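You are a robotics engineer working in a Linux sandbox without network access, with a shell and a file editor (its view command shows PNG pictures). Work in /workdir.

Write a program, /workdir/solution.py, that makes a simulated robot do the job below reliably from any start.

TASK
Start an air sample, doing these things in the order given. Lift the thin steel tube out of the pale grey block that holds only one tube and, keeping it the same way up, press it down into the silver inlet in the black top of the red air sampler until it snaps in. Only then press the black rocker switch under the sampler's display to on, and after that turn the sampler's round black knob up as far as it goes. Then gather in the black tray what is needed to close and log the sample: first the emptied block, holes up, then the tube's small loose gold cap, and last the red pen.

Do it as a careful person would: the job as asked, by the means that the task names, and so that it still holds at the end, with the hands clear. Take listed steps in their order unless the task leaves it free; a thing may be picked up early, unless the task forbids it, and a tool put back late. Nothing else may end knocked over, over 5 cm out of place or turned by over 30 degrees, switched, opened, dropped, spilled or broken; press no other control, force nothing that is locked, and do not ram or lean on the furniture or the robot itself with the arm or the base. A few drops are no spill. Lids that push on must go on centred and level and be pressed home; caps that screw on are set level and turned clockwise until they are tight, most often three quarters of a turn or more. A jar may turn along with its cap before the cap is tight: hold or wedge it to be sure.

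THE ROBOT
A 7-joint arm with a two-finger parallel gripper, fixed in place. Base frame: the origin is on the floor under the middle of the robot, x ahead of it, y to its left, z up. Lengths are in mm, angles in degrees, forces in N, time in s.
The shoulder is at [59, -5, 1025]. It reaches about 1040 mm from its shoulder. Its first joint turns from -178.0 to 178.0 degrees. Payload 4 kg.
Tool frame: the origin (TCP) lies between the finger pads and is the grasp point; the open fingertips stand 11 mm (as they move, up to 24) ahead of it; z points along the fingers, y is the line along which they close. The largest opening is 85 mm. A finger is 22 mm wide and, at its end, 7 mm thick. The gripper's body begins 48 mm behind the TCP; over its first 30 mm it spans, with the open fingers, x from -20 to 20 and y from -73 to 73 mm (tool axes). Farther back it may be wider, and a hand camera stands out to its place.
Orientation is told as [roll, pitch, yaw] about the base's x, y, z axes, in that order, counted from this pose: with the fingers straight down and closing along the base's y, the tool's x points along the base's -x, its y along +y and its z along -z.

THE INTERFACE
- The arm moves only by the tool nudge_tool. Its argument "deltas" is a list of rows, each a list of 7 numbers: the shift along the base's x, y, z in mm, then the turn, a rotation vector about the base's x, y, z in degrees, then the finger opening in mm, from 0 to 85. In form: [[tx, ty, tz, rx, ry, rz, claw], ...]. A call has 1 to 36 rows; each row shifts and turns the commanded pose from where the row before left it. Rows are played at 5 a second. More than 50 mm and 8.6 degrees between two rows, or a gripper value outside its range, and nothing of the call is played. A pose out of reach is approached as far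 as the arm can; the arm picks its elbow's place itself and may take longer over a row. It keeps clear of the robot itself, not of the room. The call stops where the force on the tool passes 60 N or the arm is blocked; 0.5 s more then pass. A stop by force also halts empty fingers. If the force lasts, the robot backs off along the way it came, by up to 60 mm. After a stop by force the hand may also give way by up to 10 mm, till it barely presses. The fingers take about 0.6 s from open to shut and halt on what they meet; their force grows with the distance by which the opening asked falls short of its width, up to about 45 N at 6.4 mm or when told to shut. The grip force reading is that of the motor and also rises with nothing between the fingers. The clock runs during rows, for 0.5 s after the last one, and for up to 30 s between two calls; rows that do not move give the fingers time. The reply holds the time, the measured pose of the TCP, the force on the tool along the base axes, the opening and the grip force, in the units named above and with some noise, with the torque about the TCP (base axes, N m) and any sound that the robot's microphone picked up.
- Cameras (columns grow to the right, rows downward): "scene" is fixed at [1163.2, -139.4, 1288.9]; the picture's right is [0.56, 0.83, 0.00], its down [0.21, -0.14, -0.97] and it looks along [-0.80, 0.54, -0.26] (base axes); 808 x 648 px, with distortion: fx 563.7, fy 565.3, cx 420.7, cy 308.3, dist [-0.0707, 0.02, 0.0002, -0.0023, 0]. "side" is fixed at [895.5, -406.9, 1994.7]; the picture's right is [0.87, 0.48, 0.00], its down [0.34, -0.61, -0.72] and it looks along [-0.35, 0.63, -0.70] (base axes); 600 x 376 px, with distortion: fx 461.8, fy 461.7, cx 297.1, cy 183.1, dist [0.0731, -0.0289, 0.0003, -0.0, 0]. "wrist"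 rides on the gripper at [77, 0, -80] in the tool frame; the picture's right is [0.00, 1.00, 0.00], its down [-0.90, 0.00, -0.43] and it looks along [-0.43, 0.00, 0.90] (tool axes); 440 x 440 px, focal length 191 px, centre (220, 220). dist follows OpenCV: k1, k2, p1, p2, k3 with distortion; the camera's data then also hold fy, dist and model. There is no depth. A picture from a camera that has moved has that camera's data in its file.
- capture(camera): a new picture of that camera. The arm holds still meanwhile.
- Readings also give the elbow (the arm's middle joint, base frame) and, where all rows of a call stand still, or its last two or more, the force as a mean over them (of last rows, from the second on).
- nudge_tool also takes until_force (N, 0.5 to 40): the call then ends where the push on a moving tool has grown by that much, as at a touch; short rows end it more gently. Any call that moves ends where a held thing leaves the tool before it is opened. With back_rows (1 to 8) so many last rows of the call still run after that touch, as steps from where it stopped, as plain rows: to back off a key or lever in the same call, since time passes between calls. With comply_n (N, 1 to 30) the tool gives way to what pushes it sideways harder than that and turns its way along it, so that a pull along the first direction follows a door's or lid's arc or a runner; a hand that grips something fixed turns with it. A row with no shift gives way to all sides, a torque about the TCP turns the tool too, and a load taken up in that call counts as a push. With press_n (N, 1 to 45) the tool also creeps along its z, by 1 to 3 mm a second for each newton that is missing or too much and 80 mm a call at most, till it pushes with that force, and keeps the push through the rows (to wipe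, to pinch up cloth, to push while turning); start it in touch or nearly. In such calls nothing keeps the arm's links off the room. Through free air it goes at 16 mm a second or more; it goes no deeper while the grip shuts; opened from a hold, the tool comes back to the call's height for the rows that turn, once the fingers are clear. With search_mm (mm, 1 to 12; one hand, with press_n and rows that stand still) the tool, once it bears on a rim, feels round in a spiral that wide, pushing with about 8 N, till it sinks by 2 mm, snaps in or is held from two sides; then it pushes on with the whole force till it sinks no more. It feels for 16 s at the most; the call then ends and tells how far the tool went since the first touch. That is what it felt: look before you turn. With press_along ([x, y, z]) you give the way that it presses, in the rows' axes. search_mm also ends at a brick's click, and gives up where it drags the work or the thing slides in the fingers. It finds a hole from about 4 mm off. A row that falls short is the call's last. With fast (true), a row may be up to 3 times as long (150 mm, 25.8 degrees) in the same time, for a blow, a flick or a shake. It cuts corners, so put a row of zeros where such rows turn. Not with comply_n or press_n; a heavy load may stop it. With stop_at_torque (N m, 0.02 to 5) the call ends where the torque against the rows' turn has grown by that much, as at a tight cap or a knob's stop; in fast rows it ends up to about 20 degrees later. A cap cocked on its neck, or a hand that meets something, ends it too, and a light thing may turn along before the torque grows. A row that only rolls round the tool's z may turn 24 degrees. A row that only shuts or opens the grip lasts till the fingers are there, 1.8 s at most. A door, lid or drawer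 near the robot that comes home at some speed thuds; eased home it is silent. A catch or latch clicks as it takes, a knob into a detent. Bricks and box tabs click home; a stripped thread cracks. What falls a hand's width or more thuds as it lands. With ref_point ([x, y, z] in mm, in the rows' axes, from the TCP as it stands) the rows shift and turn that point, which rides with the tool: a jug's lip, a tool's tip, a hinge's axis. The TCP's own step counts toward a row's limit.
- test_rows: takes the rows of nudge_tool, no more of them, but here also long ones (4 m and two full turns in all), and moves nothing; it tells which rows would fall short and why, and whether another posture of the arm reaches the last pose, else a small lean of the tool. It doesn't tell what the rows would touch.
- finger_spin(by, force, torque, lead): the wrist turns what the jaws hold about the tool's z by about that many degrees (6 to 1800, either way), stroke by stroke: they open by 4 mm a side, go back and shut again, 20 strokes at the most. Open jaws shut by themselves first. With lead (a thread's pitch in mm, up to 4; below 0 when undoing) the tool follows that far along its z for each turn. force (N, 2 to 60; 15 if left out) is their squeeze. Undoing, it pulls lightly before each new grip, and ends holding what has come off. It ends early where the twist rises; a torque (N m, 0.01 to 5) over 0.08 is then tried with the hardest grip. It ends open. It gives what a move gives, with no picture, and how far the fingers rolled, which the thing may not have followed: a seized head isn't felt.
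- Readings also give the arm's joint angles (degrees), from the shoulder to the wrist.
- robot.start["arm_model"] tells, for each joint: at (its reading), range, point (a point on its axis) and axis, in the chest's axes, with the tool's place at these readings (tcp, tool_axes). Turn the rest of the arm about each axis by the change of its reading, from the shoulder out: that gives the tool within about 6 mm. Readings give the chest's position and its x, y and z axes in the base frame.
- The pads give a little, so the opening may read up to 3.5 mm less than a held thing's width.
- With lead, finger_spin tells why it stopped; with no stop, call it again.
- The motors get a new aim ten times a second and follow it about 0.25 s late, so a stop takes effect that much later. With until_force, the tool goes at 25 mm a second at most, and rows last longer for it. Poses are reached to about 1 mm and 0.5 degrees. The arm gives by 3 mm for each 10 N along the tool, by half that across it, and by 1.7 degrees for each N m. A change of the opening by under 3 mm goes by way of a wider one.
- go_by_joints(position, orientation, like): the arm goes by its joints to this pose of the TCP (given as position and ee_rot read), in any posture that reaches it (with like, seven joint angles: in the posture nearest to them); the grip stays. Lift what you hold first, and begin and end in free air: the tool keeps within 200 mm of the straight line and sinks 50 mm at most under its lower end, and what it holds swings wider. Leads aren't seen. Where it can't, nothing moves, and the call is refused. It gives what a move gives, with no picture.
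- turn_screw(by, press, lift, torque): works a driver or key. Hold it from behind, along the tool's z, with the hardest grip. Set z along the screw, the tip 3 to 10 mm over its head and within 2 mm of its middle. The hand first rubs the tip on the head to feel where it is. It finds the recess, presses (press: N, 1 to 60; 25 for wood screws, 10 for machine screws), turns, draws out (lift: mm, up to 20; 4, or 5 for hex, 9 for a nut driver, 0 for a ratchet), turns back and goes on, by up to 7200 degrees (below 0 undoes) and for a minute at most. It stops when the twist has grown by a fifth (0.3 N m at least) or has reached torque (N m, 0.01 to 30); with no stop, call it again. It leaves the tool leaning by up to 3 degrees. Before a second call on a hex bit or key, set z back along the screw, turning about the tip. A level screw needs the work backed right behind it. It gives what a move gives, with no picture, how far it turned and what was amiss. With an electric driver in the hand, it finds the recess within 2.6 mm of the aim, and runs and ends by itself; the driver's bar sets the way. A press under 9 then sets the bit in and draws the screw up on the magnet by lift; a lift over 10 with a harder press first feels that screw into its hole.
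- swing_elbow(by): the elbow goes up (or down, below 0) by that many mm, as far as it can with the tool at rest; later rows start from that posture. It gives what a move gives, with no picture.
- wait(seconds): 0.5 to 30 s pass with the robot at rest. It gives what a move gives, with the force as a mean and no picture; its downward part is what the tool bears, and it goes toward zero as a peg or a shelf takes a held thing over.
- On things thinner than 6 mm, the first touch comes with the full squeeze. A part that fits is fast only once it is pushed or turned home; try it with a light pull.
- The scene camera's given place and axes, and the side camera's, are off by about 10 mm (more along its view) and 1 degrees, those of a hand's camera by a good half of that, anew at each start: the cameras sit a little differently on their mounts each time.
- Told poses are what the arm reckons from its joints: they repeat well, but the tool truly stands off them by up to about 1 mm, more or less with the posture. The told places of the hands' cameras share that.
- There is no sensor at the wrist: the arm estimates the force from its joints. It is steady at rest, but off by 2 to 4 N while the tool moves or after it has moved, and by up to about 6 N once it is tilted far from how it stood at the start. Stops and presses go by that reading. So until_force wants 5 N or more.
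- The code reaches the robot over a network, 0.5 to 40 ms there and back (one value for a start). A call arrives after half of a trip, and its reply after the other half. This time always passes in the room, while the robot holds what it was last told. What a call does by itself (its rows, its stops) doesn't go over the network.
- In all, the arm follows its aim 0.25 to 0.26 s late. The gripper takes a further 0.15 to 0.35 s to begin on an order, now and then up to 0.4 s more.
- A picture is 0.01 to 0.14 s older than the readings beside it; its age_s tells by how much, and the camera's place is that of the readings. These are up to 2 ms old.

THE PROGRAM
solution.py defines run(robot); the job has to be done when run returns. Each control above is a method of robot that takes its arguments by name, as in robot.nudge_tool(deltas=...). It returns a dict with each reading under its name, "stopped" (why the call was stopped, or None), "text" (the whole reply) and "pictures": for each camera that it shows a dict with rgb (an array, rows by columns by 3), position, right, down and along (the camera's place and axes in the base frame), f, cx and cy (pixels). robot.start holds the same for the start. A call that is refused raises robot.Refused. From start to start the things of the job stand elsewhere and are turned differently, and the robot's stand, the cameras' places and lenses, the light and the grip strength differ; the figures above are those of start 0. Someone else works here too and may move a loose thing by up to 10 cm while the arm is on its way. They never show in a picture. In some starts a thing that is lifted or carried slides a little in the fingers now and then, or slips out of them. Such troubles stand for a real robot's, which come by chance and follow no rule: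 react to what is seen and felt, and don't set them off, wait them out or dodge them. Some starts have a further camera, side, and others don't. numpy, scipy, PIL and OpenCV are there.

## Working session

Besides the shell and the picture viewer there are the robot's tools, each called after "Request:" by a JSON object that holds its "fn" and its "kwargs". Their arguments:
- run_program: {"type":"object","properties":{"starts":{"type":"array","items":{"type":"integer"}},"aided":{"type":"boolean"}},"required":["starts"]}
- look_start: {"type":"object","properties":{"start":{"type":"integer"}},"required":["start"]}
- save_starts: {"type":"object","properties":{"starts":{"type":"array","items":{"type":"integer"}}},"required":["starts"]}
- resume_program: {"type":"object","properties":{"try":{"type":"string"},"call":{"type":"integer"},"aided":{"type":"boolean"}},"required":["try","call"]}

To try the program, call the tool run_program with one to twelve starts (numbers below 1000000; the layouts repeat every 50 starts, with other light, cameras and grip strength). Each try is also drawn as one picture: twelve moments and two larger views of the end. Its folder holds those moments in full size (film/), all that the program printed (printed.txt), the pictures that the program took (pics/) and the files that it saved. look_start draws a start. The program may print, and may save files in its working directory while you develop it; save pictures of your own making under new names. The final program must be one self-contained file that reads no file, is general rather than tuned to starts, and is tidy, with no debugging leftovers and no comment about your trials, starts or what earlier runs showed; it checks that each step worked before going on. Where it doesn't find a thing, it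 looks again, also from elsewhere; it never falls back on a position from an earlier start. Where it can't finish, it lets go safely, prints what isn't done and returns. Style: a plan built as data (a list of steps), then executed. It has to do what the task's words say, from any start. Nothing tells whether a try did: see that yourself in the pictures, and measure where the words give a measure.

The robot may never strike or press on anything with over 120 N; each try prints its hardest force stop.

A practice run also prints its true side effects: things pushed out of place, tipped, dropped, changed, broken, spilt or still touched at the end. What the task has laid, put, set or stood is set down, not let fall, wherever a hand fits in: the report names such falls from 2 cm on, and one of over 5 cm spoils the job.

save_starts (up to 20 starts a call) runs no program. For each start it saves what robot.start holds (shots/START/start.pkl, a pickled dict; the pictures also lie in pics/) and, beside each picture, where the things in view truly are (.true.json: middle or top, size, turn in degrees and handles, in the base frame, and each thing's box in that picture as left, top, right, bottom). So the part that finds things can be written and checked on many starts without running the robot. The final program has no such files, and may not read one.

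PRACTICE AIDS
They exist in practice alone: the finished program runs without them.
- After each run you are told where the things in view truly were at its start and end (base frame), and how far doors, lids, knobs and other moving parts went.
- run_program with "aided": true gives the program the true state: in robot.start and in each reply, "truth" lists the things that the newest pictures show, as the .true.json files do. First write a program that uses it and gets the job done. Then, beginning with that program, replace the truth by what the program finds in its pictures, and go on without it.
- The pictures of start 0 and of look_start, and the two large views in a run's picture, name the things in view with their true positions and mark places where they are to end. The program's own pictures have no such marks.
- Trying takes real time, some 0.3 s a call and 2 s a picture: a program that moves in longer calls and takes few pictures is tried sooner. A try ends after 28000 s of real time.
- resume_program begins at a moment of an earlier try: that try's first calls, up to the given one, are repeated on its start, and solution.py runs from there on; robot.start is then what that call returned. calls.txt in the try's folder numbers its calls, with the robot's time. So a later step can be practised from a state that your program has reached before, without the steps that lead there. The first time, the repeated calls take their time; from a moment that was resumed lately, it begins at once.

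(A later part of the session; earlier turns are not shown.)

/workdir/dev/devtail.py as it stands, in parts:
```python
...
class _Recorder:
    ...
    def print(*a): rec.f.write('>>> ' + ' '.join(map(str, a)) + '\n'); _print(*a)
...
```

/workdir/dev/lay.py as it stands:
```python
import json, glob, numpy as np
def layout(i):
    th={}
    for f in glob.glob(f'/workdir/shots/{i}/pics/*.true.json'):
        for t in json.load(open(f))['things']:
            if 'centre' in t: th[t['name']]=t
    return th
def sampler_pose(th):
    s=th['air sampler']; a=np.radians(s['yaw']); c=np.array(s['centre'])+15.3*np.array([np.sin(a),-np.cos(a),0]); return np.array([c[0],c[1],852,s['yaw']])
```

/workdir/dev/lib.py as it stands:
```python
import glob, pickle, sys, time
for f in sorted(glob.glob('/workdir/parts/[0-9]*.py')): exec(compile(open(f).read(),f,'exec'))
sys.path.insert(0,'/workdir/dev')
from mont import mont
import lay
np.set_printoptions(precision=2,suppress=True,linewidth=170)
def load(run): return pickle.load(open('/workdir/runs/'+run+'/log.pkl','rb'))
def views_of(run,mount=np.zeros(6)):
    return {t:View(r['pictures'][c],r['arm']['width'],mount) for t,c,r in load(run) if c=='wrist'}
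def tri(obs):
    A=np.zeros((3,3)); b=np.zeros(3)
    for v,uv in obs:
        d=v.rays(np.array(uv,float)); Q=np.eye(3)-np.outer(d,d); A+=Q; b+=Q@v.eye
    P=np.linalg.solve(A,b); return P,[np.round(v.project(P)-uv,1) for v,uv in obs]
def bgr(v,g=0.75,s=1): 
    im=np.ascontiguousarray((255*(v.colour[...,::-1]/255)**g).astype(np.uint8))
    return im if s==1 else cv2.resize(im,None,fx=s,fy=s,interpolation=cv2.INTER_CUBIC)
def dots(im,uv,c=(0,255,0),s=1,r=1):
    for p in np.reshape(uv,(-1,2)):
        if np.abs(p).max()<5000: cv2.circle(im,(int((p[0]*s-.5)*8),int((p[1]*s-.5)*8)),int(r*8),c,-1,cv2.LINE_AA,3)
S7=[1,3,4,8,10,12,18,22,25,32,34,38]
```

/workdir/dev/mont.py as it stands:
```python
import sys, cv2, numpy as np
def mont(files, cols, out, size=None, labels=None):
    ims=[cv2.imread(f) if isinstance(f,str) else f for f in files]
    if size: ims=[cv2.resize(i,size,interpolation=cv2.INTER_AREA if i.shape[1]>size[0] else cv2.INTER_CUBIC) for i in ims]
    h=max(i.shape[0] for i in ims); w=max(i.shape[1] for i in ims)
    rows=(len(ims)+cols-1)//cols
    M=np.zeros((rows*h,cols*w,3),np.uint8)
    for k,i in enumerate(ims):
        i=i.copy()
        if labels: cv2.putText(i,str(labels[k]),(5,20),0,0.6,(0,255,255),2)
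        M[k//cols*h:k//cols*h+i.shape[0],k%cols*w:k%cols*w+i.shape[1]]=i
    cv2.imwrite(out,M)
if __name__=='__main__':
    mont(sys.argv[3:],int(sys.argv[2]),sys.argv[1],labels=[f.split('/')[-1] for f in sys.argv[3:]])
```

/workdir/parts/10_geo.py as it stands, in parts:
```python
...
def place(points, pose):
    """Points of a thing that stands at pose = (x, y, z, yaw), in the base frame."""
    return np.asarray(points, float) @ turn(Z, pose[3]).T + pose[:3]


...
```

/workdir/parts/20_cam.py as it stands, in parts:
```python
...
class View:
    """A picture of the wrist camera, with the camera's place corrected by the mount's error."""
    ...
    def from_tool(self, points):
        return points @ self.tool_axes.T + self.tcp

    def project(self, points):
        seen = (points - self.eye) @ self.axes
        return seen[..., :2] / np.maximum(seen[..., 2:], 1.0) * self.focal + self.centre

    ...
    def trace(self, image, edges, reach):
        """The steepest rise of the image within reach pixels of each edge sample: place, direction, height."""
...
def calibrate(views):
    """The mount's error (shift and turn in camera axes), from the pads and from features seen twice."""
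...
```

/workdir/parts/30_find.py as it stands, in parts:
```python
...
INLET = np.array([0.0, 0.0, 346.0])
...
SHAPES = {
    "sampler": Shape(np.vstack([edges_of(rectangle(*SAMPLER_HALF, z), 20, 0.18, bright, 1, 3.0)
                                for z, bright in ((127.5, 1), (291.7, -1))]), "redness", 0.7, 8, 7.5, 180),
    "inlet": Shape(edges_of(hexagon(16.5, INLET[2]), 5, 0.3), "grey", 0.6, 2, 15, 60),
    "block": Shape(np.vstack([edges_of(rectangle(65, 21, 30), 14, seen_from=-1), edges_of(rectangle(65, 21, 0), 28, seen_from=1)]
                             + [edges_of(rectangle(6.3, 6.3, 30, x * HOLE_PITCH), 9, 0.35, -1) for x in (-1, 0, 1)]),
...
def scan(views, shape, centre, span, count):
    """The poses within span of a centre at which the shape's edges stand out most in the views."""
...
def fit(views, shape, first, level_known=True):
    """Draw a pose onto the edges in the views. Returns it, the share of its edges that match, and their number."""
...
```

Request:
{"fn": "run_program", "kwargs": {"starts": [1,2,3,4,6,7,10,13,25,26]}}

```text
start 1: the program ran to its end; ended at 399 s after 224 calls; force stops 0; side effects: sampler knob was not taken as far as it goes; picture: runs/011_start1/film.png
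truly, at the start (base frame, mm): air sampler middle [523.0, 645.0, 1025.0], turned -161.0 degrees; sampler switch middle [541.0, 748.0, 1026.0], turned to -11.0 degrees (shut -11.0, open 11.0); flow knob middle [455.0, 721.0, 1026.0], turned to -0.0 degrees (shut 0.0, open 180.0); tube block middle [175.0, 687.0, 867.0], turned 21.0 degrees; black tray top [544.0, 247.0, 854.0], turned -45.0 degrees; tube cap middle [297.0, 481.0, 858.0], turned -45.0 degrees; pen middle [416.0, 482.0, 857.0], turned 121.0 degrees; black tray middle [544.0, 247.0, 877.0], turned -45.0 degrees
truly, at the end (base frame, mm): air sampler middle [547.0, 666.0, 1025.0], turned -151.0 degrees; sampler switch middle [547.0, 770.0, 1026.0], turned to -11.0 degrees (shut -11.0, open 11.0); flow knob middle [467.0, 729.0, 1026.0], turned to -0.0 degrees (shut 0.0, open 180.0); tube block middle [175.0, 687.0, 867.0], turned 21.0 degrees; black tray top [544.0, 247.0, 854.0], turned -45.0 degrees; tube cap middle [297.0, 481.0, 858.0], turned -45.0 degrees; pen middle [416.0, 482.0, 857.0], turned 121.0 degrees; sorbent tube middle [540.0, 679.0, 1246.0], turned 1.0 degrees
truly, parts that move: sampler switch turns from -11 (shut) to 11 (open) degrees: -11 at the start, -11 to -11 on the way, -11 at the end; flow knob turns from 0 (shut) to 180 (open) degrees: -0 at the start, -0 to -0 on the way, -0 at the end
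bring the sampler's controls within reach: the sampler's controls are out of reach
bring the sampler's controls within reach: no way is open to the arm
bring the sampler's controls within reach: no way is open to the arm
bring the sampler's controls within reach: no way is open to the arm
bring the sampler's controls within reach: no way is open to the arm
Not done: bring the sampler's controls within reach; press the switch to on; turn the knob up; turn the sampler back as it stood; put the block in the tray; put the cap in the tray; put the pen in the tray; take the hand clear

start 2: the program ran to its end; ended at 273 s after 161 calls; force stops 0; side effects: sorbent tube tipped; sampler knob was not taken as far as it goes; picture: runs/011_start2/film.png
truly, at the start (base frame, mm): air sampler middle [475.0, 678.0, 1025.0], turned 20.0 degrees; sampler switch middle [460.0, 575.0, 1026.0], turned to -11.0 degrees (shut -11.0, open 11.0); flow knob middle [545.0, 604.0, 1026.0], turned to -0.0 degrees (shut 0.0, open 180.0); tube block middle [55.0, 700.0, 867.0], turned -146.0 degrees; black tray top [558.0, 83.0, 854.0], turned 138.0 degrees; tube cap middle [226.0, 481.0, 858.0], turned -45.0 degrees; pen middle [344.0, 441.0, 857.0], turned -39.0 degrees; black tray middle [558.0, 83.0, 877.0], turned 138.0 degrees
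truly, at the end (base frame, mm): air sampler middle [475.0, 678.0, 1025.0], turned 20.0 degrees; sampler switch middle [460.0, 575.0, 1026.0], turned to -11.0 degrees (shut -11.0, open 11.0); flow knob middle [545.0, 604.0, 1026.0], turned to -0.0 degrees (shut 0.0, open 180.0); tube block middle [54.0, 700.0, 867.0], turned -147.0 degrees; black tray top [558.0, 83.0, 854.0], turned 138.0 degrees; tube cap middle [226.0, 481.0, 858.0], turned -45.0 degrees; pen middle [344.0, 441.0, 857.0], turned -39.0 degrees; sorbent tube middle [253.0, 628.0, 856.0], turned -144.0 degrees; sample drawer middle [-37.0, 804.0, 719.0], slid to 0.0 (shut 0.0, open 360.0); record drawer middle [281.0, 486.0, 719.0], slid to 0.0 (shut 0.0, open 360.0); sampling probe middle [40.0, 1035.0, 869.0], turned -45.0 degrees
truly, parts that move: sampler switch turns from -11 (shut) to 11 (open) degrees: -11 at the start, -11 to -11 on the way, -11 at the end; flow knob turns from 0 (shut) to 180 (open) degrees: -0 at the start, -0 to -0 on the way, -0 at the end; lab balance tare button slides from 0 (shut) to 2 (open) mm: -0 at the start, -0 to -0 on the way, -0 at the end; record drawer slides from 0 (shut) to 360 (open) mm: 0 at the start, 0 to 0 on the way, 0 at the end; sample drawer slides from 0 (shut) to 360 (open) mm: 0 at the start, 0 to 0 on the way, 0 at the end
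press the tube into the inlet: the inlet is not where it was
press the tube into the inlet: the inlet is not where it was
press the tube into the inlet: stopped in row 25: the held thing left the tool; the commanded pose is now the measured one
press the tube into the inlet: the tube does not show in the block
press the tube into the inlet: the tube does not show in the block
Not done: press the tube into the inlet; bring the sampler's controls within reach; press the switch to on; turn the knob up; turn the sampler back as it stood; put the block in the tray; put the cap in the tray; put the pen in the tray; take the hand clear

start 3: the program ran to its end; ended at 562 s after 313 calls; force stops 0; side effects: none; picture: runs/011_start3/film.png
truly, at the start (base frame, mm): air sampler middle [407.0, 582.0, 1025.0], turned 155.0 degrees; sampler switch middle [491.0, 644.0, 1026.0], turned to -11.0 degrees (shut -11.0, open 11.0); flow knob middle [411.0, 684.0, 1026.0], turned to -0.0 degrees (shut 0.0, open 180.0); tube block middle [28.0, 695.0, 867.0], turned 118.0 degrees; black tray top [460.0, 226.0, 854.0], turned 140.0 degrees; tube cap middle [226.0, 481.0, 858.0], turned -45.0 degrees; pen middle [300.0, 450.0, 857.0], turned -42.0 degrees; black tray middle [460.0, 226.0, 877.0], turned 140.0 degrees
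truly, at the end (base frame, mm): air sampler middle [419.0, 631.0, 1025.0], turned 156.0 degrees; sampler switch middle [501.0, 694.0, 1027.0], turned to 11.0 degrees (shut -11.0, open 11.0); flow knob middle [420.0, 733.0, 1026.0], turned to 180.0 degrees (shut 0.0, open 180.0); tube block middle [416.0, 264.0, 871.0], turned 50.0 degrees; black tray top [461.0, 225.0, 854.0], turned 140.0 degrees; tube cap middle [529.0, 169.0, 862.0], turned -51.0 degrees; pen middle [471.0, 219.0, 861.0], turned -130.0 degrees
truly, parts that move: sampler switch turns from -11 (shut) to 11 (open) degrees: -11 at the start, -11 to 11 on the way, 11 at the end; flow knob turns from 0 (shut) to 180 (open) degrees: -0 at the start, -0 to 180 on the way, 180 at the end; lab balance tare button slides from 0 (shut) to 2 (open) mm: -0 at the start, -0 to -0 on the way, -0 at the end; lab balance side door slides from 0 (shut) to 108 (open) mm: 0 at the start, 0 to 0 on the way, 0 at the end
pointer 0.510370560566102 None
pointer 64.00593996101489 64.5103705605661
pointer 136.37772993018098 128.0059399610149
pointer 180.63795845727327 192.0
put the block in the tray: the fingers met something
put the block in the tray: the block is not where it was
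tray block (np.float64(0.8928571428571429), np.int64(25))
tray cap (np.float64(1.0), np.int64(24))
tray pen (np.float64(0.7777777777777778), np.int64(21))
The job is done.

start 4: the program ran to its end; ended at 417 s after 243 calls; force stops 0; side effects: air sampler was pushed out of place; sampler knob was not taken as far as it goes; picture: runs/011_start4/film.png
truly, at the start (base frame, mm): air sampler middle [457.0, 482.0, 1025.0], turned 157.0 degrees; sampler switch middle [539.0, 545.0, 1026.0], turned to -11.0 degrees (shut -11.0, open 11.0); flow knob middle [458.0, 584.0, 1026.0], turned to -0.0 degrees (shut 0.0, open 180.0); tube block middle [218.0, 598.0, 867.0], turned -60.0 degrees; black tray top [569.0, 127.0, 854.0], turned -140.0 degrees; tube cap middle [262.0, 445.0, 858.0], turned -45.0 degrees; pen middle [284.0, 351.0, 857.0], turned 65.0 degrees; black tray middle [569.0, 127.0, 877.0], turned -140.0 degrees
truly, at the end (base frame, mm): air sampler middle [508.0, 486.0, 1025.0], turned -159.0 degrees; sampler switch middle [522.0, 589.0, 1026.0], turned to -11.0 degrees (shut -11.0, open 11.0); flow knob middle [437.0, 560.0, 1026.0], turned to 0.0 degrees (shut 0.0, open 180.0); tube block middle [218.0, 598.0, 867.0], turned -60.0 degrees; black tray top [569.0, 127.0, 854.0], turned -140.0 degrees; tube cap middle [262.0, 445.0, 858.0], turned -45.0 degrees; pen middle [284.0, 351.0, 857.0], turned 65.0 degrees; sorbent tube middle [502.0, 501.0, 1246.0], turned -64.0 degrees
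truly, parts that move: sampler switch turns from -11 (shut) to 11 (open) degrees: -11 at the start, -11 to -11 on the way, -11 at the end; flow knob turns from 0 (shut) to 180 (open) degrees: -0 at the start, -0 to -0 on the way, 0 at the end; record drawer slides from 0 (shut) to 360 (open) mm: 0 at the start, 0 to 0 on the way, 0 at the end; sample drawer slides from 0 (shut) to 360 (open) mm: 0 at the start, 0 to 0 on the way, 0 at the end; safety drawer slides from 0 (shut) to 360 (open) mm: 0 at the start, 0 to 0 on the way, 0 at the end; lab balance tare button slides from 0 (shut) to 2 (open) mm: -0 at the start, -0 to -0 on the way, -0 at the end; lab balance side door slides from 0 (shut) to 108 (open) mm: 0 at the start, 0 to 0 on the way, 0 at the end
press the switch to on: the sampler is not where it was
press the switch to on: the sampler is not where it was
press the switch to on: the sampler is not where it was
press the switch to on: the sampler is not where it was
press the switch to on: the sampler is not where it was
Not done: press the switch to on; turn the knob up; turn the sampler back as it stood; put the block in the tray; put the cap in the tray; put the pen in the tray; take the hand clear

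start 6: the program ran to its end; ended at 416 s after 260 calls; force stops 0; side effects: none; picture: runs/011_start6/film.png
truly, at the start (base frame, mm): air sampler middle [473.0, 591.0, 1025.0], turned 49.0 degrees; sampler switch middle [510.0, 494.0, 1026.0], turned to -11.0 degrees (shut -11.0, open 11.0); flow knob middle [571.0, 560.0, 1026.0], turned to -0.0 degrees (shut 0.0, open 180.0); tube block middle [149.0, 646.0, 867.0], turned 99.0 degrees; black tray top [499.0, 156.0, 854.0], turned 45.0 degrees; tube cap middle [226.0, 481.0, 858.0], turned -45.0 degrees; pen middle [342.0, 443.0, 857.0], turned -38.0 degrees; black tray middle [499.0, 156.0, 877.0], turned 45.0 degrees
truly, at the end (base frame, mm): air sampler middle [475.0, 591.0, 1025.0], turned 49.0 degrees; sampler switch middle [511.0, 493.0, 1027.0], turned to 11.0 degrees (shut -11.0, open 11.0); flow knob middle [572.0, 559.0, 1026.0], turned to 180.0 degrees (shut 0.0, open 180.0); tube block middle [476.0, 179.0, 871.0], turned 45.0 degrees; black tray top [499.0, 156.0, 854.0], turned 44.0 degrees; tube cap middle [562.0, 218.0, 862.0], turned 124.0 degrees; pen middle [523.0, 130.0, 861.0], turned -135.0 degrees
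truly, parts that move: sampler switch turns from -11 (shut) to 11 (open) degrees: -11 at the start, -11 to 11 on the way, 11 at the end; flow knob turns from 0 (shut) to 180 (open) degrees: -0 at the start, -0 to 180 on the way, 180 at the end; lab balance tare button slides from 0 (shut) to 2 (open) mm: -0 at the start, -0 to -0 on the way, -0 at the end; lab balance side door slides from 0 (shut) to 108 (open) mm: 0 at the start, 0 to 0 on the way, 0 at the end
pointer 0.19538385765827115 None
pointer 63.39253162277316 64.19538385765827
pointer 126.21393440285132 127.39253162277316
pointer 179.88336461364543 190.21393440285132
tray block (np.float64(0.6551724137931034), np.int64(19))
put the cap in the tray: stopped in row 11: the held thing left the tool; the commanded pose is now the measured one
put the cap in the tray: the cap is not where it was
tray cap (np.float64(0.8571428571428571), np.int64(18))
tray pen (np.float64(0.8148148148148148), np.int64(22))
The job is done.

start 7: the program ran to its end; ended at 271 s after 160 calls; force stops 0; side effects: none; picture: runs/011_start7/film.png
truly, at the start (base frame, mm): air sampler middle [512.0, 617.0, 1025.0], turned -81.0 degrees; sampler switch middle [414.0, 652.0, 1026.0], turned to -11.0 degrees (shut -11.0, open 11.0); flow knob middle [426.0, 563.0, 1026.0], turned to -0.0 degrees (shut 0.0, open 180.0); tube block middle [232.0, 602.0, 867.0], turned -58.0 degrees; black tray top [607.0, 79.0, 854.0], turned 146.0 degrees; tube cap middle [262.0, 445.0, 858.0], turned -45.0 degrees; pen middle [350.0, 412.0, 857.0], turned -177.0 degrees; black tray middle [607.0, 79.0, 877.0], turned 146.0 degrees
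truly, at the end (base frame, mm): air sampler middle [512.0, 617.0, 1025.0], turned -81.0 degrees; sampler switch middle [414.0, 651.0, 1027.0], turned to 11.0 degrees (shut -11.0, open 11.0); flow knob middle [426.0, 562.0, 1026.0], turned to 179.9 degrees (shut 0.0, open 180.0); tube block middle [557.0, 112.0, 871.0], turned -124.0 degrees; black tray top [607.0, 79.0, 854.0], turned 146.0 degrees; tube cap middle [680.0, 30.0, 862.0], turned -104.0 degrees; pen middle [618.0, 70.0, 861.0], turned -124.0 degrees
truly, parts that move: sampler switch turns from -11 (shut) to 11 (open) degrees: -11 at the start, -11 to 11 on the way, 11 at the end; flow knob turns from 0 (shut) to 180 (open) degrees: -0 at the start, -0 to 180 on the way, 179.9 at the end; record drawer slides from 0 (shut) to 360 (open) mm: 0 at the start, 0 to 0 on the way, 0 at the end; safety drawer slides from 0 (shut) to 360 (open) mm: 0 at the start, 0 to 0 on the way, 0 at the end; lab balance tare button slides from 0 (shut) to 2 (open) mm: -0 at the start, -0 to -0 on the way, -0 at the end; cloth drawer slides from 0 (shut) to 360 (open) mm: 0 at the start, 0 to 0 on the way, 0 at the end; lab balance side door slides from 0 (shut) to 108 (open) mm: 0 at the start, 0 to 0 on the way, 0 at the end
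pointer -0.12934764860889914 None
pointer 95.32117486247816 94.8706523513911
pointer 180.2233595447077 190.32117486247816
tray block (np.float64(0.7777777777777778), np.int64(21))
tray cap (np.float64(0.7272727272727273), np.int64(16))
tray pen (np.float64(0.8148148148148148), np.int64(22))
The job is done.

start 10: the program ran to its end; ended at 261 s after 142 calls; force stops 0; side effects: sampler knob was not taken as far as it goes; picture: runs/011_start10/film.png
truly, at the start (base frame, mm): air sampler middle [336.0, 626.0, 1025.0], turned 110.0 degrees; sampler switch middle [438.0, 610.0, 1026.0], turned to -11.0 degrees (shut -11.0, open 11.0); flow knob middle [411.0, 696.0, 1026.0], turned to -0.0 degrees (shut 0.0, open 180.0); tube block middle [69.0, 769.0, 867.0], turned 15.0 degrees; black tray top [475.0, 202.0, 854.0], turned -144.0 degrees; tube cap middle [226.0, 481.0, 858.0], turned -45.0 degrees; pen middle [410.0, 376.0, 857.0], turned -162.0 degrees; black tray middle [475.0, 202.0, 877.0], turned -144.0 degrees
truly, at the end (base frame, mm): air sampler middle [313.0, 626.0, 1025.0], turned 87.0 degrees; sampler switch middle [402.0, 572.0, 1027.0], turned to 10.9 degrees (shut -11.0, open 11.0); flow knob middle [409.0, 662.0, 1026.0], turned to 0.0 degrees (shut 0.0, open 180.0); tube block middle [69.0, 769.0, 867.0], turned 15.0 degrees; black tray top [475.0, 202.0, 854.0], turned -144.0 degrees; tube cap middle [226.0, 481.0, 858.0], turned -45.0 degrees; pen middle [410.0, 376.0, 857.0], turned -162.0 degrees; sorbent tube middle [329.0, 626.0, 1246.0], turned -55.0 degrees
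truly, parts that move: sampler switch turns from -11 (shut) to 11 (open) degrees: -11 at the start, -11 to 10.9 on the way, 10.9 at the end; flow knob turns from 0 (shut) to 180 (open) degrees: -0 at the start, -0 to -0 on the way, 0 at the end; lab balance tare button slides from 0 (shut) to 2 (open) mm: -0 at the start, -0 to -0 on the way, -0 at the end
turn the knob up: the way is no longer open
turn the knob up: no way is open to the arm
turn the knob up: no way is open to the arm
turn the knob up: no way is open to the arm
turn the knob up: no way is open to the arm
Not done: turn the knob up; turn the sampler back as it stood; put the block in the tray; put the cap in the tray; put the pen in the tray; take the hand clear

start 13: the program ran to its end; ended at 353 s after 215 calls; force stops 0; side effects: sampler knob was not taken as far as it goes; picture: runs/011_start13/film.png
truly, at the start (base frame, mm): air sampler middle [465.0, 541.0, 1025.0], turned -155.0 degrees; sampler switch middle [471.0, 644.0, 1026.0], turned to -11.0 degrees (shut -11.0, open 11.0); flow knob middle [388.0, 608.0, 1026.0], turned to -0.0 degrees (shut 0.0, open 180.0); tube block middle [110.0, 764.0, 867.0], turned -24.0 degrees; tube cap middle [262.0, 516.0, 858.0], turned -45.0 degrees; pen middle [306.0, 388.0, 857.0], turned 25.0 degrees; black tray middle [646.0, 204.0, 877.0], turned 52.0 degrees
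truly, at the end (base frame, mm): air sampler middle [465.0, 541.0, 1025.0], turned -155.0 degrees; sampler switch middle [471.0, 644.0, 1026.0], turned to -11.0 degrees (shut -11.0, open 11.0); flow knob middle [388.0, 608.0, 1026.0], turned to 0.0 degrees (shut 0.0, open 180.0); tube block middle [111.0, 764.0, 867.0], turned -24.0 degrees; black tray top [646.0, 204.0, 854.0], turned 52.0 degrees; tube cap middle [262.0, 516.0, 858.0], turned -45.0 degrees; pen middle [306.0, 388.0, 857.0], turned 25.0 degrees; sorbent tube middle [458.0, 554.0, 1246.0], turned -79.0 degrees
truly, parts that move: sampler switch turns from -11 (shut) to 11 (open) degrees: -11 at the start, -11 to -11 on the way, -11 at the end; flow knob turns from 0 (shut) to 180 (open) degrees: -0 at the start, -0 to -0 on the way, 0 at the end; sample drawer slides from 0 (shut) to 360 (open) mm: 0 at the start, 0 to 0 on the way, 0 at the end; record drawer slides from 0 (shut) to 360 (open) mm: 0 at the start, 0 to 0 on the way, 0 at the end; safety drawer slides from 0 (shut) to 360 (open) mm: 0 at the start, 0 to 0 on the way, 0 at the end
press the switch to on: the sampler is not where it was
press the switch to on: the sampler is not where it was
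press the switch to on: the sampler is not where it was
press the switch to on: the sampler is not where it was
press the switch to on: the sampler is not where it was
Not done: press the switch to on; turn the knob up; turn the sampler back as it stood; put the block in the tray; put the cap in the tray; put the pen in the tray; take the hand clear

start 25: the program ran to its end; ended at 599 s after 351 calls; force stops 0; side effects: none; picture: runs/011_start25/film.png
truly, at the start (base frame, mm): air sampler middle [656.0, 150.0, 1025.0], turned 93.0 degrees; sampler switch middle [749.0, 105.0, 1026.0], turned to -11.0 degrees (shut -11.0, open 11.0); flow knob middle [748.0, 195.0, 1026.0], turned to -0.0 degrees (shut 0.0, open 180.0); tube block middle [436.0, 444.0, 867.0], turned 18.0 degrees; black tray top [425.0, -228.0, 854.0], turned -58.0 degrees; tube cap middle [450.0, 180.0, 858.0], turned -90.0 degrees; pen middle [444.0, 58.0, 857.0], turned -119.0 degrees; black tray middle [425.0, -228.0, 877.0], turned -58.0 degrees; petri dish middle [640.0, -140.0, 859.0], turned -90.0 degrees; ink pad middle [820.0, -80.0, 860.0], turned -90.0 degrees; lab balance tare button middle [761.0, -380.0, 913.0], slid to -0.0 (shut 0.0, open 2.0)
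truly, at the end (base frame, mm): air sampler middle [645.0, 151.0, 1025.0], turned 91.0 degrees; sampler switch middle [737.0, 103.0, 1027.0], turned to 11.0 degrees (shut -11.0, open 11.0); flow knob middle [738.0, 193.0, 1026.0], turned to 179.7 degrees (shut 0.0, open 180.0); tube block middle [399.0, -243.0, 871.0], turned -59.0 degrees; black tray top [425.0, -228.0, 854.0], turned -58.0 degrees; tube cap middle [379.0, -146.0, 862.0], turned -149.0 degrees; pen middle [459.0, -205.0, 861.0], turned 122.0 degrees; sorbent tube middle [660.0, 151.0, 1246.0], turned -61.0 degrees
truly, parts that move: sampler switch turns from -11 (shut) to 11 (open) degrees: -11 at the start, -11 to 11 on the way, 11 at the end; flow knob turns from 0 (shut) to 180 (open) degrees: -0 at the start, -0 to 180 on the way, 179.7 at the end; lab balance tare button slides from 0 (shut) to 2 (open) mm: -0 at the start, -0 to -0 on the way, -0 at the end; lab balance side door slides from 0 (shut) to 108 (open) mm: 0 at the start, 0 to 0 on the way, 0 at the end
pointer -0.6983601023715522 None
pointer 64.32665806108903 63.30163989762845
pointer 125.29573990423239 128.32665806108903
pointer 179.21515672042779 189.2957399042324
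tray block (np.float64(0.9), np.int64(27))
tray cap (np.float64(0.8260869565217391), np.int64(19))
tray pen (np.float64(0.8518518518518519), np.int64(23))
The job is done.

start 26: the program ran to its end; ended at 391 s after 233 calls; force stops 0; side effects: sampler knob was not taken as far as it goes; picture: runs/011_start26/film.png
truly, at the start (base frame, mm): air sampler middle [416.0, 557.0, 1025.0], turned -132.0 degrees; sampler switch middle [382.0, 655.0, 1026.0], turned to -11.0 degrees (shut -11.0, open 11.0); flow knob middle [319.0, 590.0, 1026.0], turned to -0.0 degrees (shut 0.0, open 180.0); tube block middle [221.0, 603.0, 867.0], turned 59.0 degrees; black tray top [653.0, 114.0, 854.0], turned -136.0 degrees; tube cap middle [262.0, 445.0, 858.0], turned -45.0 degrees; pen middle [280.0, 311.0, 857.0], turned -106.0 degrees; black tray middle [653.0, 114.0, 877.0], turned -136.0 degrees
truly, at the end (base frame, mm): air sampler middle [416.0, 557.0, 1025.0], turned -132.0 degrees; sampler switch middle [382.0, 655.0, 1026.0], turned to -11.0 degrees (shut -11.0, open 11.0); flow knob middle [319.0, 590.0, 1026.0], turned to 0.0 degrees (shut 0.0, open 180.0); tube block middle [221.0, 603.0, 867.0], turned 59.0 degrees; black tray top [653.0, 114.0, 854.0], turned -136.0 degrees; tube cap middle [262.0, 445.0, 858.0], turned -45.0 degrees; pen middle [280.0, 311.0, 857.0], turned -106.0 degrees; sorbent tube middle [404.0, 567.0, 1246.0], turned 19.0 degrees
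truly, parts that move: sampler switch turns from -11 (shut) to 11 (open) degrees: -11 at the start, -11 to -11 on the way, -11 at the end; flow knob turns from 0 (shut) to 180 (open) degrees: -0 at the start, -0 to -0 on the way, 0 at the end; safety drawer slides from 0 (shut) to 360 (open) mm: 0 at the start, 0 to 0 on the way, 0 at the end; record drawer slides from 0 (shut) to 360 (open) mm: 0 at the start, 0 to 0 on the way, 0 at the end
press the switch to on: the sampler is not where it was
press the switch to on: the sampler is not where it was
press the switch to on: the sampler is not where it was
press the switch to on: the sampler is not where it was
press the switch to on: the sampler is not where it was
Not done: press the switch to on; turn the knob up; turn the sampler back as it stood; put the block in the tray; put the cap in the tray; put the pen in the tray; take the hand clear
```

```bash
cd /workdir && cat > dev/r.py <<'E'
exec(open('/workdir/dev/lib.py').read())
def run_views(run):
    start,calls=pickle.load(open(f'/workdir/runs/{run}/calls.pkl','rb'))
    def views(mount):
        out=[]
        for i,(n,k,r) in enumerate(calls):
            if n=='wait': w=r['width']
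            if n=='capture': out.append(View(r['pictures']['wrist'],w,mount)); out[-1].call=i+1
        return out
    import os
    f=f'/workdir/runs/{run}/mount.npy'
    if not os.path.exists(f): np.save(f,calibrate(views(np.zeros(6))[:6]))
    return views(np.load(f))
def show(V,ks,cols=4,s=1,g=0.7,overlay=None,crop=None):
    ims=[]
    for k in ks:
        im=bgr(V[k],g,s)
        for name,pose in (overlay or []): dots(im,V[k].project(place(SHAPES[name].edges[:,0],np.array(pose,float))),(0,255,0),s,1)
        if crop: im=im[int(crop[1]*s):int(crop[3]*s),int(crop[0]*s):int(crop[2]*s)]
        ims.append(im)
    mont(ims,cols,'/workdir/dev/a.png',labels=list(ks))
E
cat > dev/tr.sh <<'E'
#!/bin/bash
# compact trace: tr.sh RUN [from-pattern] [lines]
sed -E 's/ T=\[[^]]*\]//; s/ q=\[[^]]*\]//; s/, /,/g; s/ +$//' /workdir/runs/$1/trace.txt | grep -v " go_by .*w=[0-9.]*$" | grep -A${3:-1000} -m1 -- "${2:-==}" | cut -c1-190
E
chmod +x dev/tr.sh; dev/tr.sh 011_start2 "== press the tube" 75
```

```text
== press the tube into the inlet
38 nudge 2 t=59.2 p=[84.4,618.1,952.9] F=[-1.0,0.7,-1.2] w=40.4
-- tube_way (80,0,0,0)
40 picture 6
41 nudge 21 t=65.1 p=[88.2,719.2,923.3] F=[-1.0,0.2,-1.2] w=40.4
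43 picture 7
44 nudge 2 t=67.6 p=[88.1,718.9,923.4] F=[-0.7,-0.2,-1.4] w=6.0
45 nudge 6 t=69.5 p=[88.8,718.9,968.7] F=[-0.5,0.6,-2.4] w=6.0
47 picture 8
48 nudge 27 t=76.4 p=[399.7,625.3,1299.2] F=[-1.1,2.0,-0.7] w=6.0
50 picture 9
51 nudge 4 t=78.7 p=[474.6,578.0,1298.5] F=[-1.4,2.0,-2.2] w=6.0
53 picture 10
54 nudge 32 t=86.7 p=[88.3,718.6,958.5] F=[-1.4,0.2,-0.5] w=6.0
55 nudge 23 t=91.0 p=[88.5,719.3,923.4] F=[-1.0,0.4,-0.8] w=6.0  stopped in row 19: the force on the tool changed by as much as was asked; the commanded pose now lies on the r
56 nudge 2 t=92.3 p=[88.4,719.2,923.4] F=[-0.1,-0.5,-0.6] w=20.0
57 nudge 6 t=94.0 p=[86.7,649.5,935.9] F=[-0.8,1.0,-2.4] w=20.0
59 nudge 16 t=98.5 p=[492.1,392.7,1179.0] F=[-1.8,0.7,-2.3] w=20.0
61 picture 11
71 picture 12
>>> press the tube into the inlet: the inlet is not where it was
76 nudge 2 t=127.5 p=[85.6,617.2,952.6] F=[0.1,0.8,-2.5] w=40.0
-- tube_way (80,0,0,0)
78 picture 13
79 nudge 21 t=133.3 p=[89.6,718.6,923.5] F=[-1.8,0.4,-1.3] w=40.0
81 picture 14
82 nudge 2 t=135.8 p=[89.6,718.8,923.7] F=[-0.7,0.9,-1.7] w=6.0
83 nudge 6 t=137.6 p=[90.0,718.4,968.9] F=[-0.3,1.5,-2.9] w=6.0
85 picture 15
86 nudge 27 t=144.5 p=[400.2,625.6,1299.1] F=[-0.6,2.1,-1.1] w=6.0
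88 picture 16
89 nudge 4 t=146.8 p=[475.5,577.2,1299.2] F=[0.1,2.2,-1.7] w=6.0
91 picture 17
92 nudge 32 t=154.7 p=[89.4,718.1,958.4] F=[-1.9,-0.4,-0.7] w=6.0
93 nudge 23 t=159.0 p=[89.1,719.0,923.7] F=[-1.5,1.6,-0.3] w=6.0  stopped in row 19: the force on the tool changed by as much as was asked; the commanded pose now lies on the r
94 nudge 2 t=160.3 p=[89.5,718.2,923.7] F=[-0.4,0.6,-2.0] w=20.0
95 nudge 6 t=162.8 p=[86.7,649.7,935.4] F=[-0.2,1.3,-3.7] w=20.0
97 nudge 16 t=166.6 p=[492.1,392.1,1178.3] F=[-1.7,0.6,-2.7] w=20.0
99 picture 18
109 picture 19
>>> press the tube into the inlet: the inlet is not where it was
114 nudge 2 t=196.2 p=[84.8,618.3,953.1] F=[-0.4,1.6,-0.9] w=40.0
-- tube_way (80,0,0,0)
116 picture 20
117 nudge 21 t=202.0 p=[89.0,719.7,924.6] F=[-1.6,-0.5,-3.3] w=40.0
119 picture 21
120 nudge 2 t=204.5 p=[89.2,719.5,924.7] F=[-1.4,-0.6,-3.1] w=6.0
121 nudge 6 t=206.2 p=[88.9,718.8,968.6] F=[-1.1,1.9,-2.7] w=5.6
123 picture 22
124 nudge 28 t=212.6 p=[290.5,658.3,1298.8] F=[1.5,0.9,-2.2] w=0.0 ['heard: thud'] stopped in row 25: the held thing left the tool; the commanded pose is now the measured one
>>> press the tube into the inlet: stopped in row 25: the held thing left the tool; the commanded pose is now the measured one
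126 nudge 12 t=215.7 p=[83.0,618.7,953.0] F=[0.1,-0.6,-2.0] w=0.0
127 nudge 2 t=217.2 p=[83.4,619.1,953.0] F=[-0.9,-1.0,-3.1] w=40.0
-- tube_way (80,0,0,0)
129 picture 23
136 picture 24
141 picture 25
>>> press the tube into the inlet: the tube does not show in the block
147 nudge 2 t=250.6 p=[84.5,616.8,953.0] F=[-2.8,1.6,-1.4] w=40.0
-- tube_way (80,0,0,0)
149 picture 26
156 picture 27
161 picture 28
>>> press the tube into the inlet: the tube does not show in the block
   sampler=[479.0,664.5,852.0,20.2] tray=[555.0,82.6,852.0,138.3] block=[53.5,700.0,852.0,33.4] cap=[224.4,480.5,852.0,0.4] pen=[326.9,455.8,852.0,317.8]
>>> Not done: press the tube into the inlet; bring the sampler's controls within reach; press the switch to on; turn the knob up; turn the sampler back as it stood; put the block in the tray
```

```bash
cd /workdir && python3 - <<'E'
exec(open('dev/r.py').read())
V=run_views('011_start2')
S=np.array([479.0,664.5,852.0,20.2])
print(np.load('runs/011_start2/mount.npy'))
for ks in ((9,10),(16,17)):
    vs=[V[k] for k in ks]
    for f in scan(vs,SHAPES['inlet'],S,14,1): print(f,fit(vs,SHAPES['inlet'],f,False))
    print(fit(vs,SHAPES['inlet'],S,False))
ims=[bgr(V[k],.7,1) for k in (7,8,9,10,21,22)]
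for k in (9,10):
    u,v=V[k].project(place(INLET,S)).astype(int); ims.append(cv2.resize(bgr(V[k],.9)[v-40:v+40,u-40:u+40],(440,440),interpolation=cv2.INTER_CUBIC))
mont(ims,4,'dev/a.png',labels=[7,8,9,10,21,22,9,10])
E
```

```text
[  5.23  -1.27 -13.48  -0.6    0.3    0.22]
[483.  664.5 852.    0. ] (array([479.16, 664.32, 851.91, -12.29]), np.float64(1.0), np.int64(3))
(array([479.47, 664.28, 852.02,  45.28]), np.float64(1.0), np.int64(3))
[483.  664.5 852.    0. ] (array([480.02, 663.54, 851.91,  -3.18]), np.float64(1.0), np.int64(3))
(array([480.01, 664.21, 852.03,  42.52]), np.float64(1.0), np.int64(3))
```

View /workdir/dev/a.png

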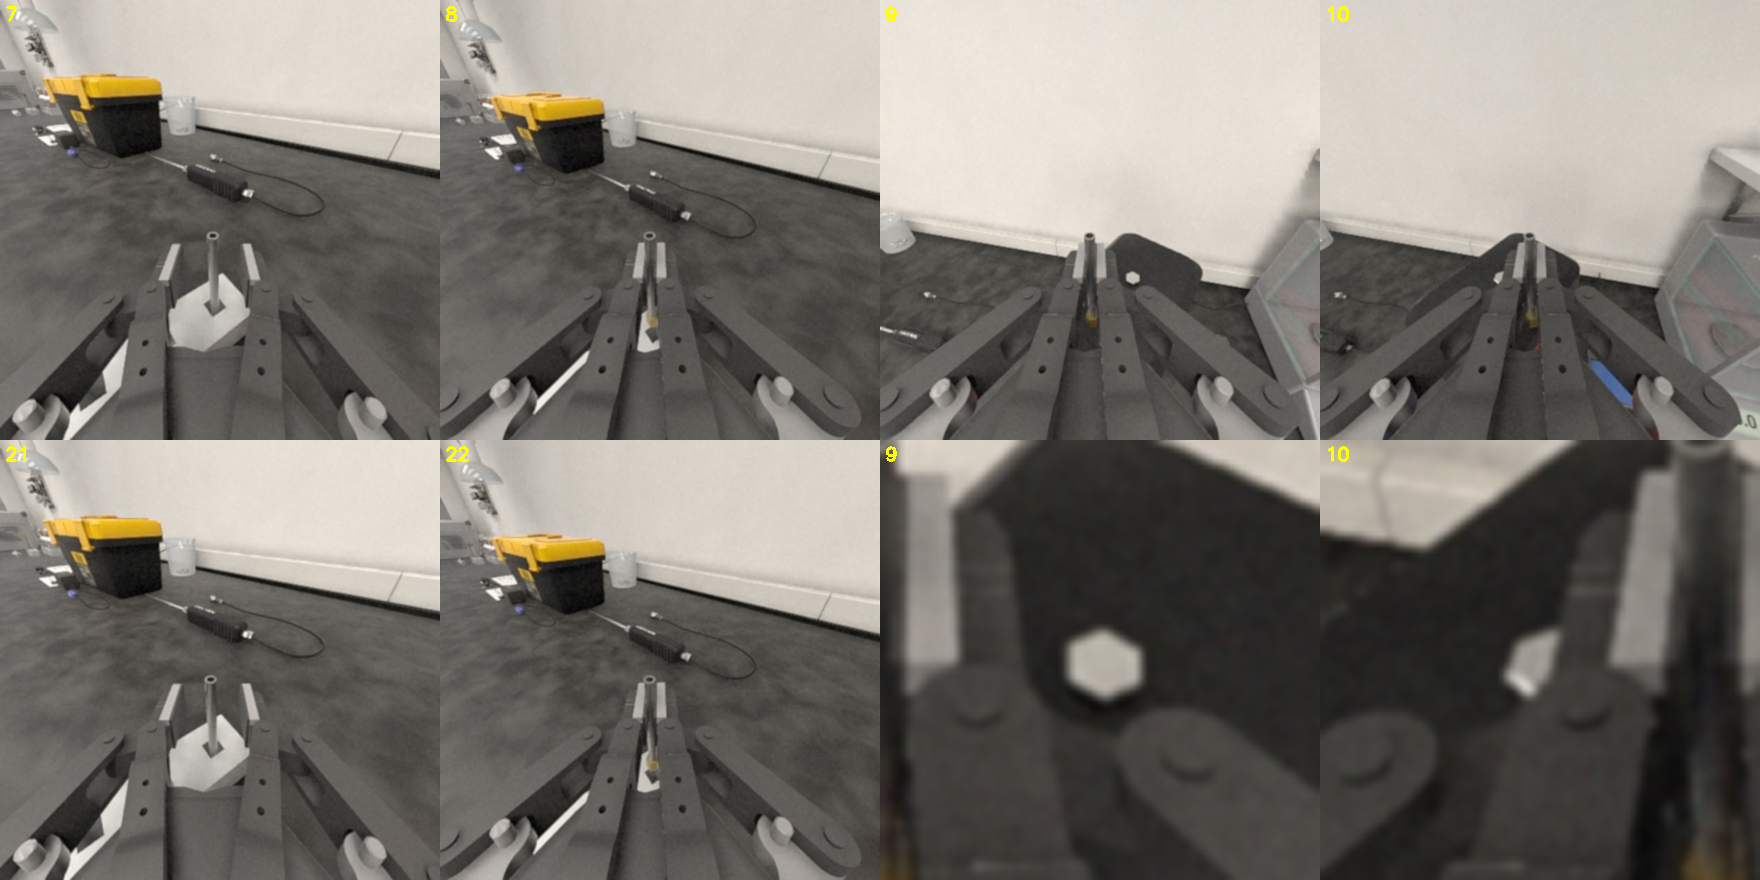

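```bash
cd /workdir && python3 - <<'E'
exec(open('dev/r.py').read())
ims=[];L=[]
for run,ks in (('011_start2',(8,9,15,16,21,22)),('011_start6',(8,9,10)),('011_start7',(8,9,10))):
    V=run_views(run)
    for k in ks:
        u,v=V[k].project(V[k].from_tool(np.array([0,0,6.]))).astype(int)
        ims.append(cv2.resize(bgr(V[k],.6)[v-55:v+85,u-25:u+25],None,fx=3,fy=3,interpolation=cv2.INTER_CUBIC)); L.append(f'{run[9:]}:{k}')
mont(ims,12,'dev/a.png',labels=L)
E
grep -h "nudge" runs/011_start*/trace.txt | grep -o " w=[0-9.]*" | sort | uniq -c | sort -k2.3n | awk '{printf "%s:%s ",$2,$1}' | cut -c1-900; grep -n "held thing" -B6 runs/011_start6/trace.txt | cut -c1-150; python3 -c "
import pickle
s,c=pickle.load(open('/workdir/runs/011_start2/calls.pkl','rb'))
for i in (44,45,82,83,120,121,122,124): print(i,c[i-1][2].get('width'),c[i-1][2].get('grasp_force'))
print(c[123][2]['text'])"
```

```text
w=14.0:1 w=15.1:1 w=15.5:1 w=15.6:1 w=16.0:1 w=17.3:1 w=18.1:1 w=18.5:1 w=26.9:1 w=33.2:1 w=5.6:1 w=13.3:2 w=14.8:2 w=23.9:2 w=24.1:2 w=32.0:2 w=34.1:2 w=35.5:2 w=35.6:2 w=39.9:2 w=44.7:2 w=44.9:2 w=48.5:2 w=48.8:2 w=62.3:2 w=62.9:2 w=14.1:3 w=23.6:3 w=23.7:3 w=26.8:3 w=27.2:3 w=33.9:3 w=44.5:3 w=48.1:3 w=55.6:3 w=56.7:3 w=12.3:4 w=12.4:4 w=13.7:4 w=16.8:4 w=33.5:4 w=35.7:4 w=40.1:4 w=48.9:4 w=10.1:5 w=12.7:5 w=13.1:5 w=27.3:5 w=42.1:5 w=48.3:5 w=48.4:5 w=9.7:5 w=12.0:6 w=20.0:6 w=31.9:6 w=33.6:6 w=34.0:6 w=39.5:6 w=40.5:6 w=47.7:6 w=56.8:6 w=35.9:7 w=48.0:7 w=48.7:8 w=40.3:9 w=40.4:9 w=9.9:10 w=45.1:11 w=62.4:11 w=12.8:12 w=85.1:13 w=85.3:13 w=42.0:15 w=85.2:17 w=40.0:19 w=45.6:22 w=45.2:27 w=44.8:30 w=6.1:34 w=0.0:46 w=6.0:48 
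129-132 picture 23
130-133 nudge 22 t=220.8 p=[225.7, 481.1, 877.6] F=[1.8, -0.6, 0.4] T=[0.04, 0.24, 0.04] w=35.6 q=[74, 36, 5, 88, -3, 56, -20]  
131-135 picture 24
132-136 nudge 2 t=223.1 p=[225.6, 481.3, 878.1] F=[2.3, -0.4, 0.1] T=[-0.05, 0.32, -0.04] w=13.3 q=[74, 36, 5, 88, -3, 56, -20]  
133-137 nudge 7 t=225.2 p=[225.9, 481.6, 950.8] F=[0.6, 0.3, 2.5] T=[-0.14, 0.09, -0.06] w=13.3 q=[74, 32, 5, 82, -3, 67, -21]  
134-139 picture 25
135:140 nudge 18 t=228.8 p=[386.9, 355.8, 951.0] F=[-0.9, -0.3, -0.3] T=[0.01, -0.01, -0.03] w=0.0 q=[52, 28, 8, 87, -4, 65, 3]  stopped in row 11: th
136:>>> put the cap in the tray: stopped in row 11: the held thing left the tool; the commanded pose is now the measured one
44 6.0 18.6
45 6.0 18.4
82 6.0 17.7
83 6.0 18.2
120 6.0 18.1
121 5.6 18.4
122 5.6 18.4
124 0.0 16.2
t: 212.6
position: [290.5, 658.3, 1298.8]
ee_rot: [-1.0, 80.0, -112.6]
ft_force: [1.5, 0.9, -2.2]
torque: [-0.03, -0.32, -0.13]
width: 0.0
grasp_force: 16.2
joint angles: [74.1, 12.3, 2.2, 93.0, -33.0, -6.3, 31.6]
elbow: [90.0, 85.0, 1436.0]
joints allow a turn about the tool's z of: [350.0, -130.0]
chest position: [0.1, -0.4, 1024.9]
chest axes: [[1.0, -0.0001, -0.0002], [0.0001, 1.0, 0.0001], [0.0002, -0.0001, 1.0]]
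heard: thud
stopped in row 25: the held thing left the tool; the commanded pose is now the measured one
```

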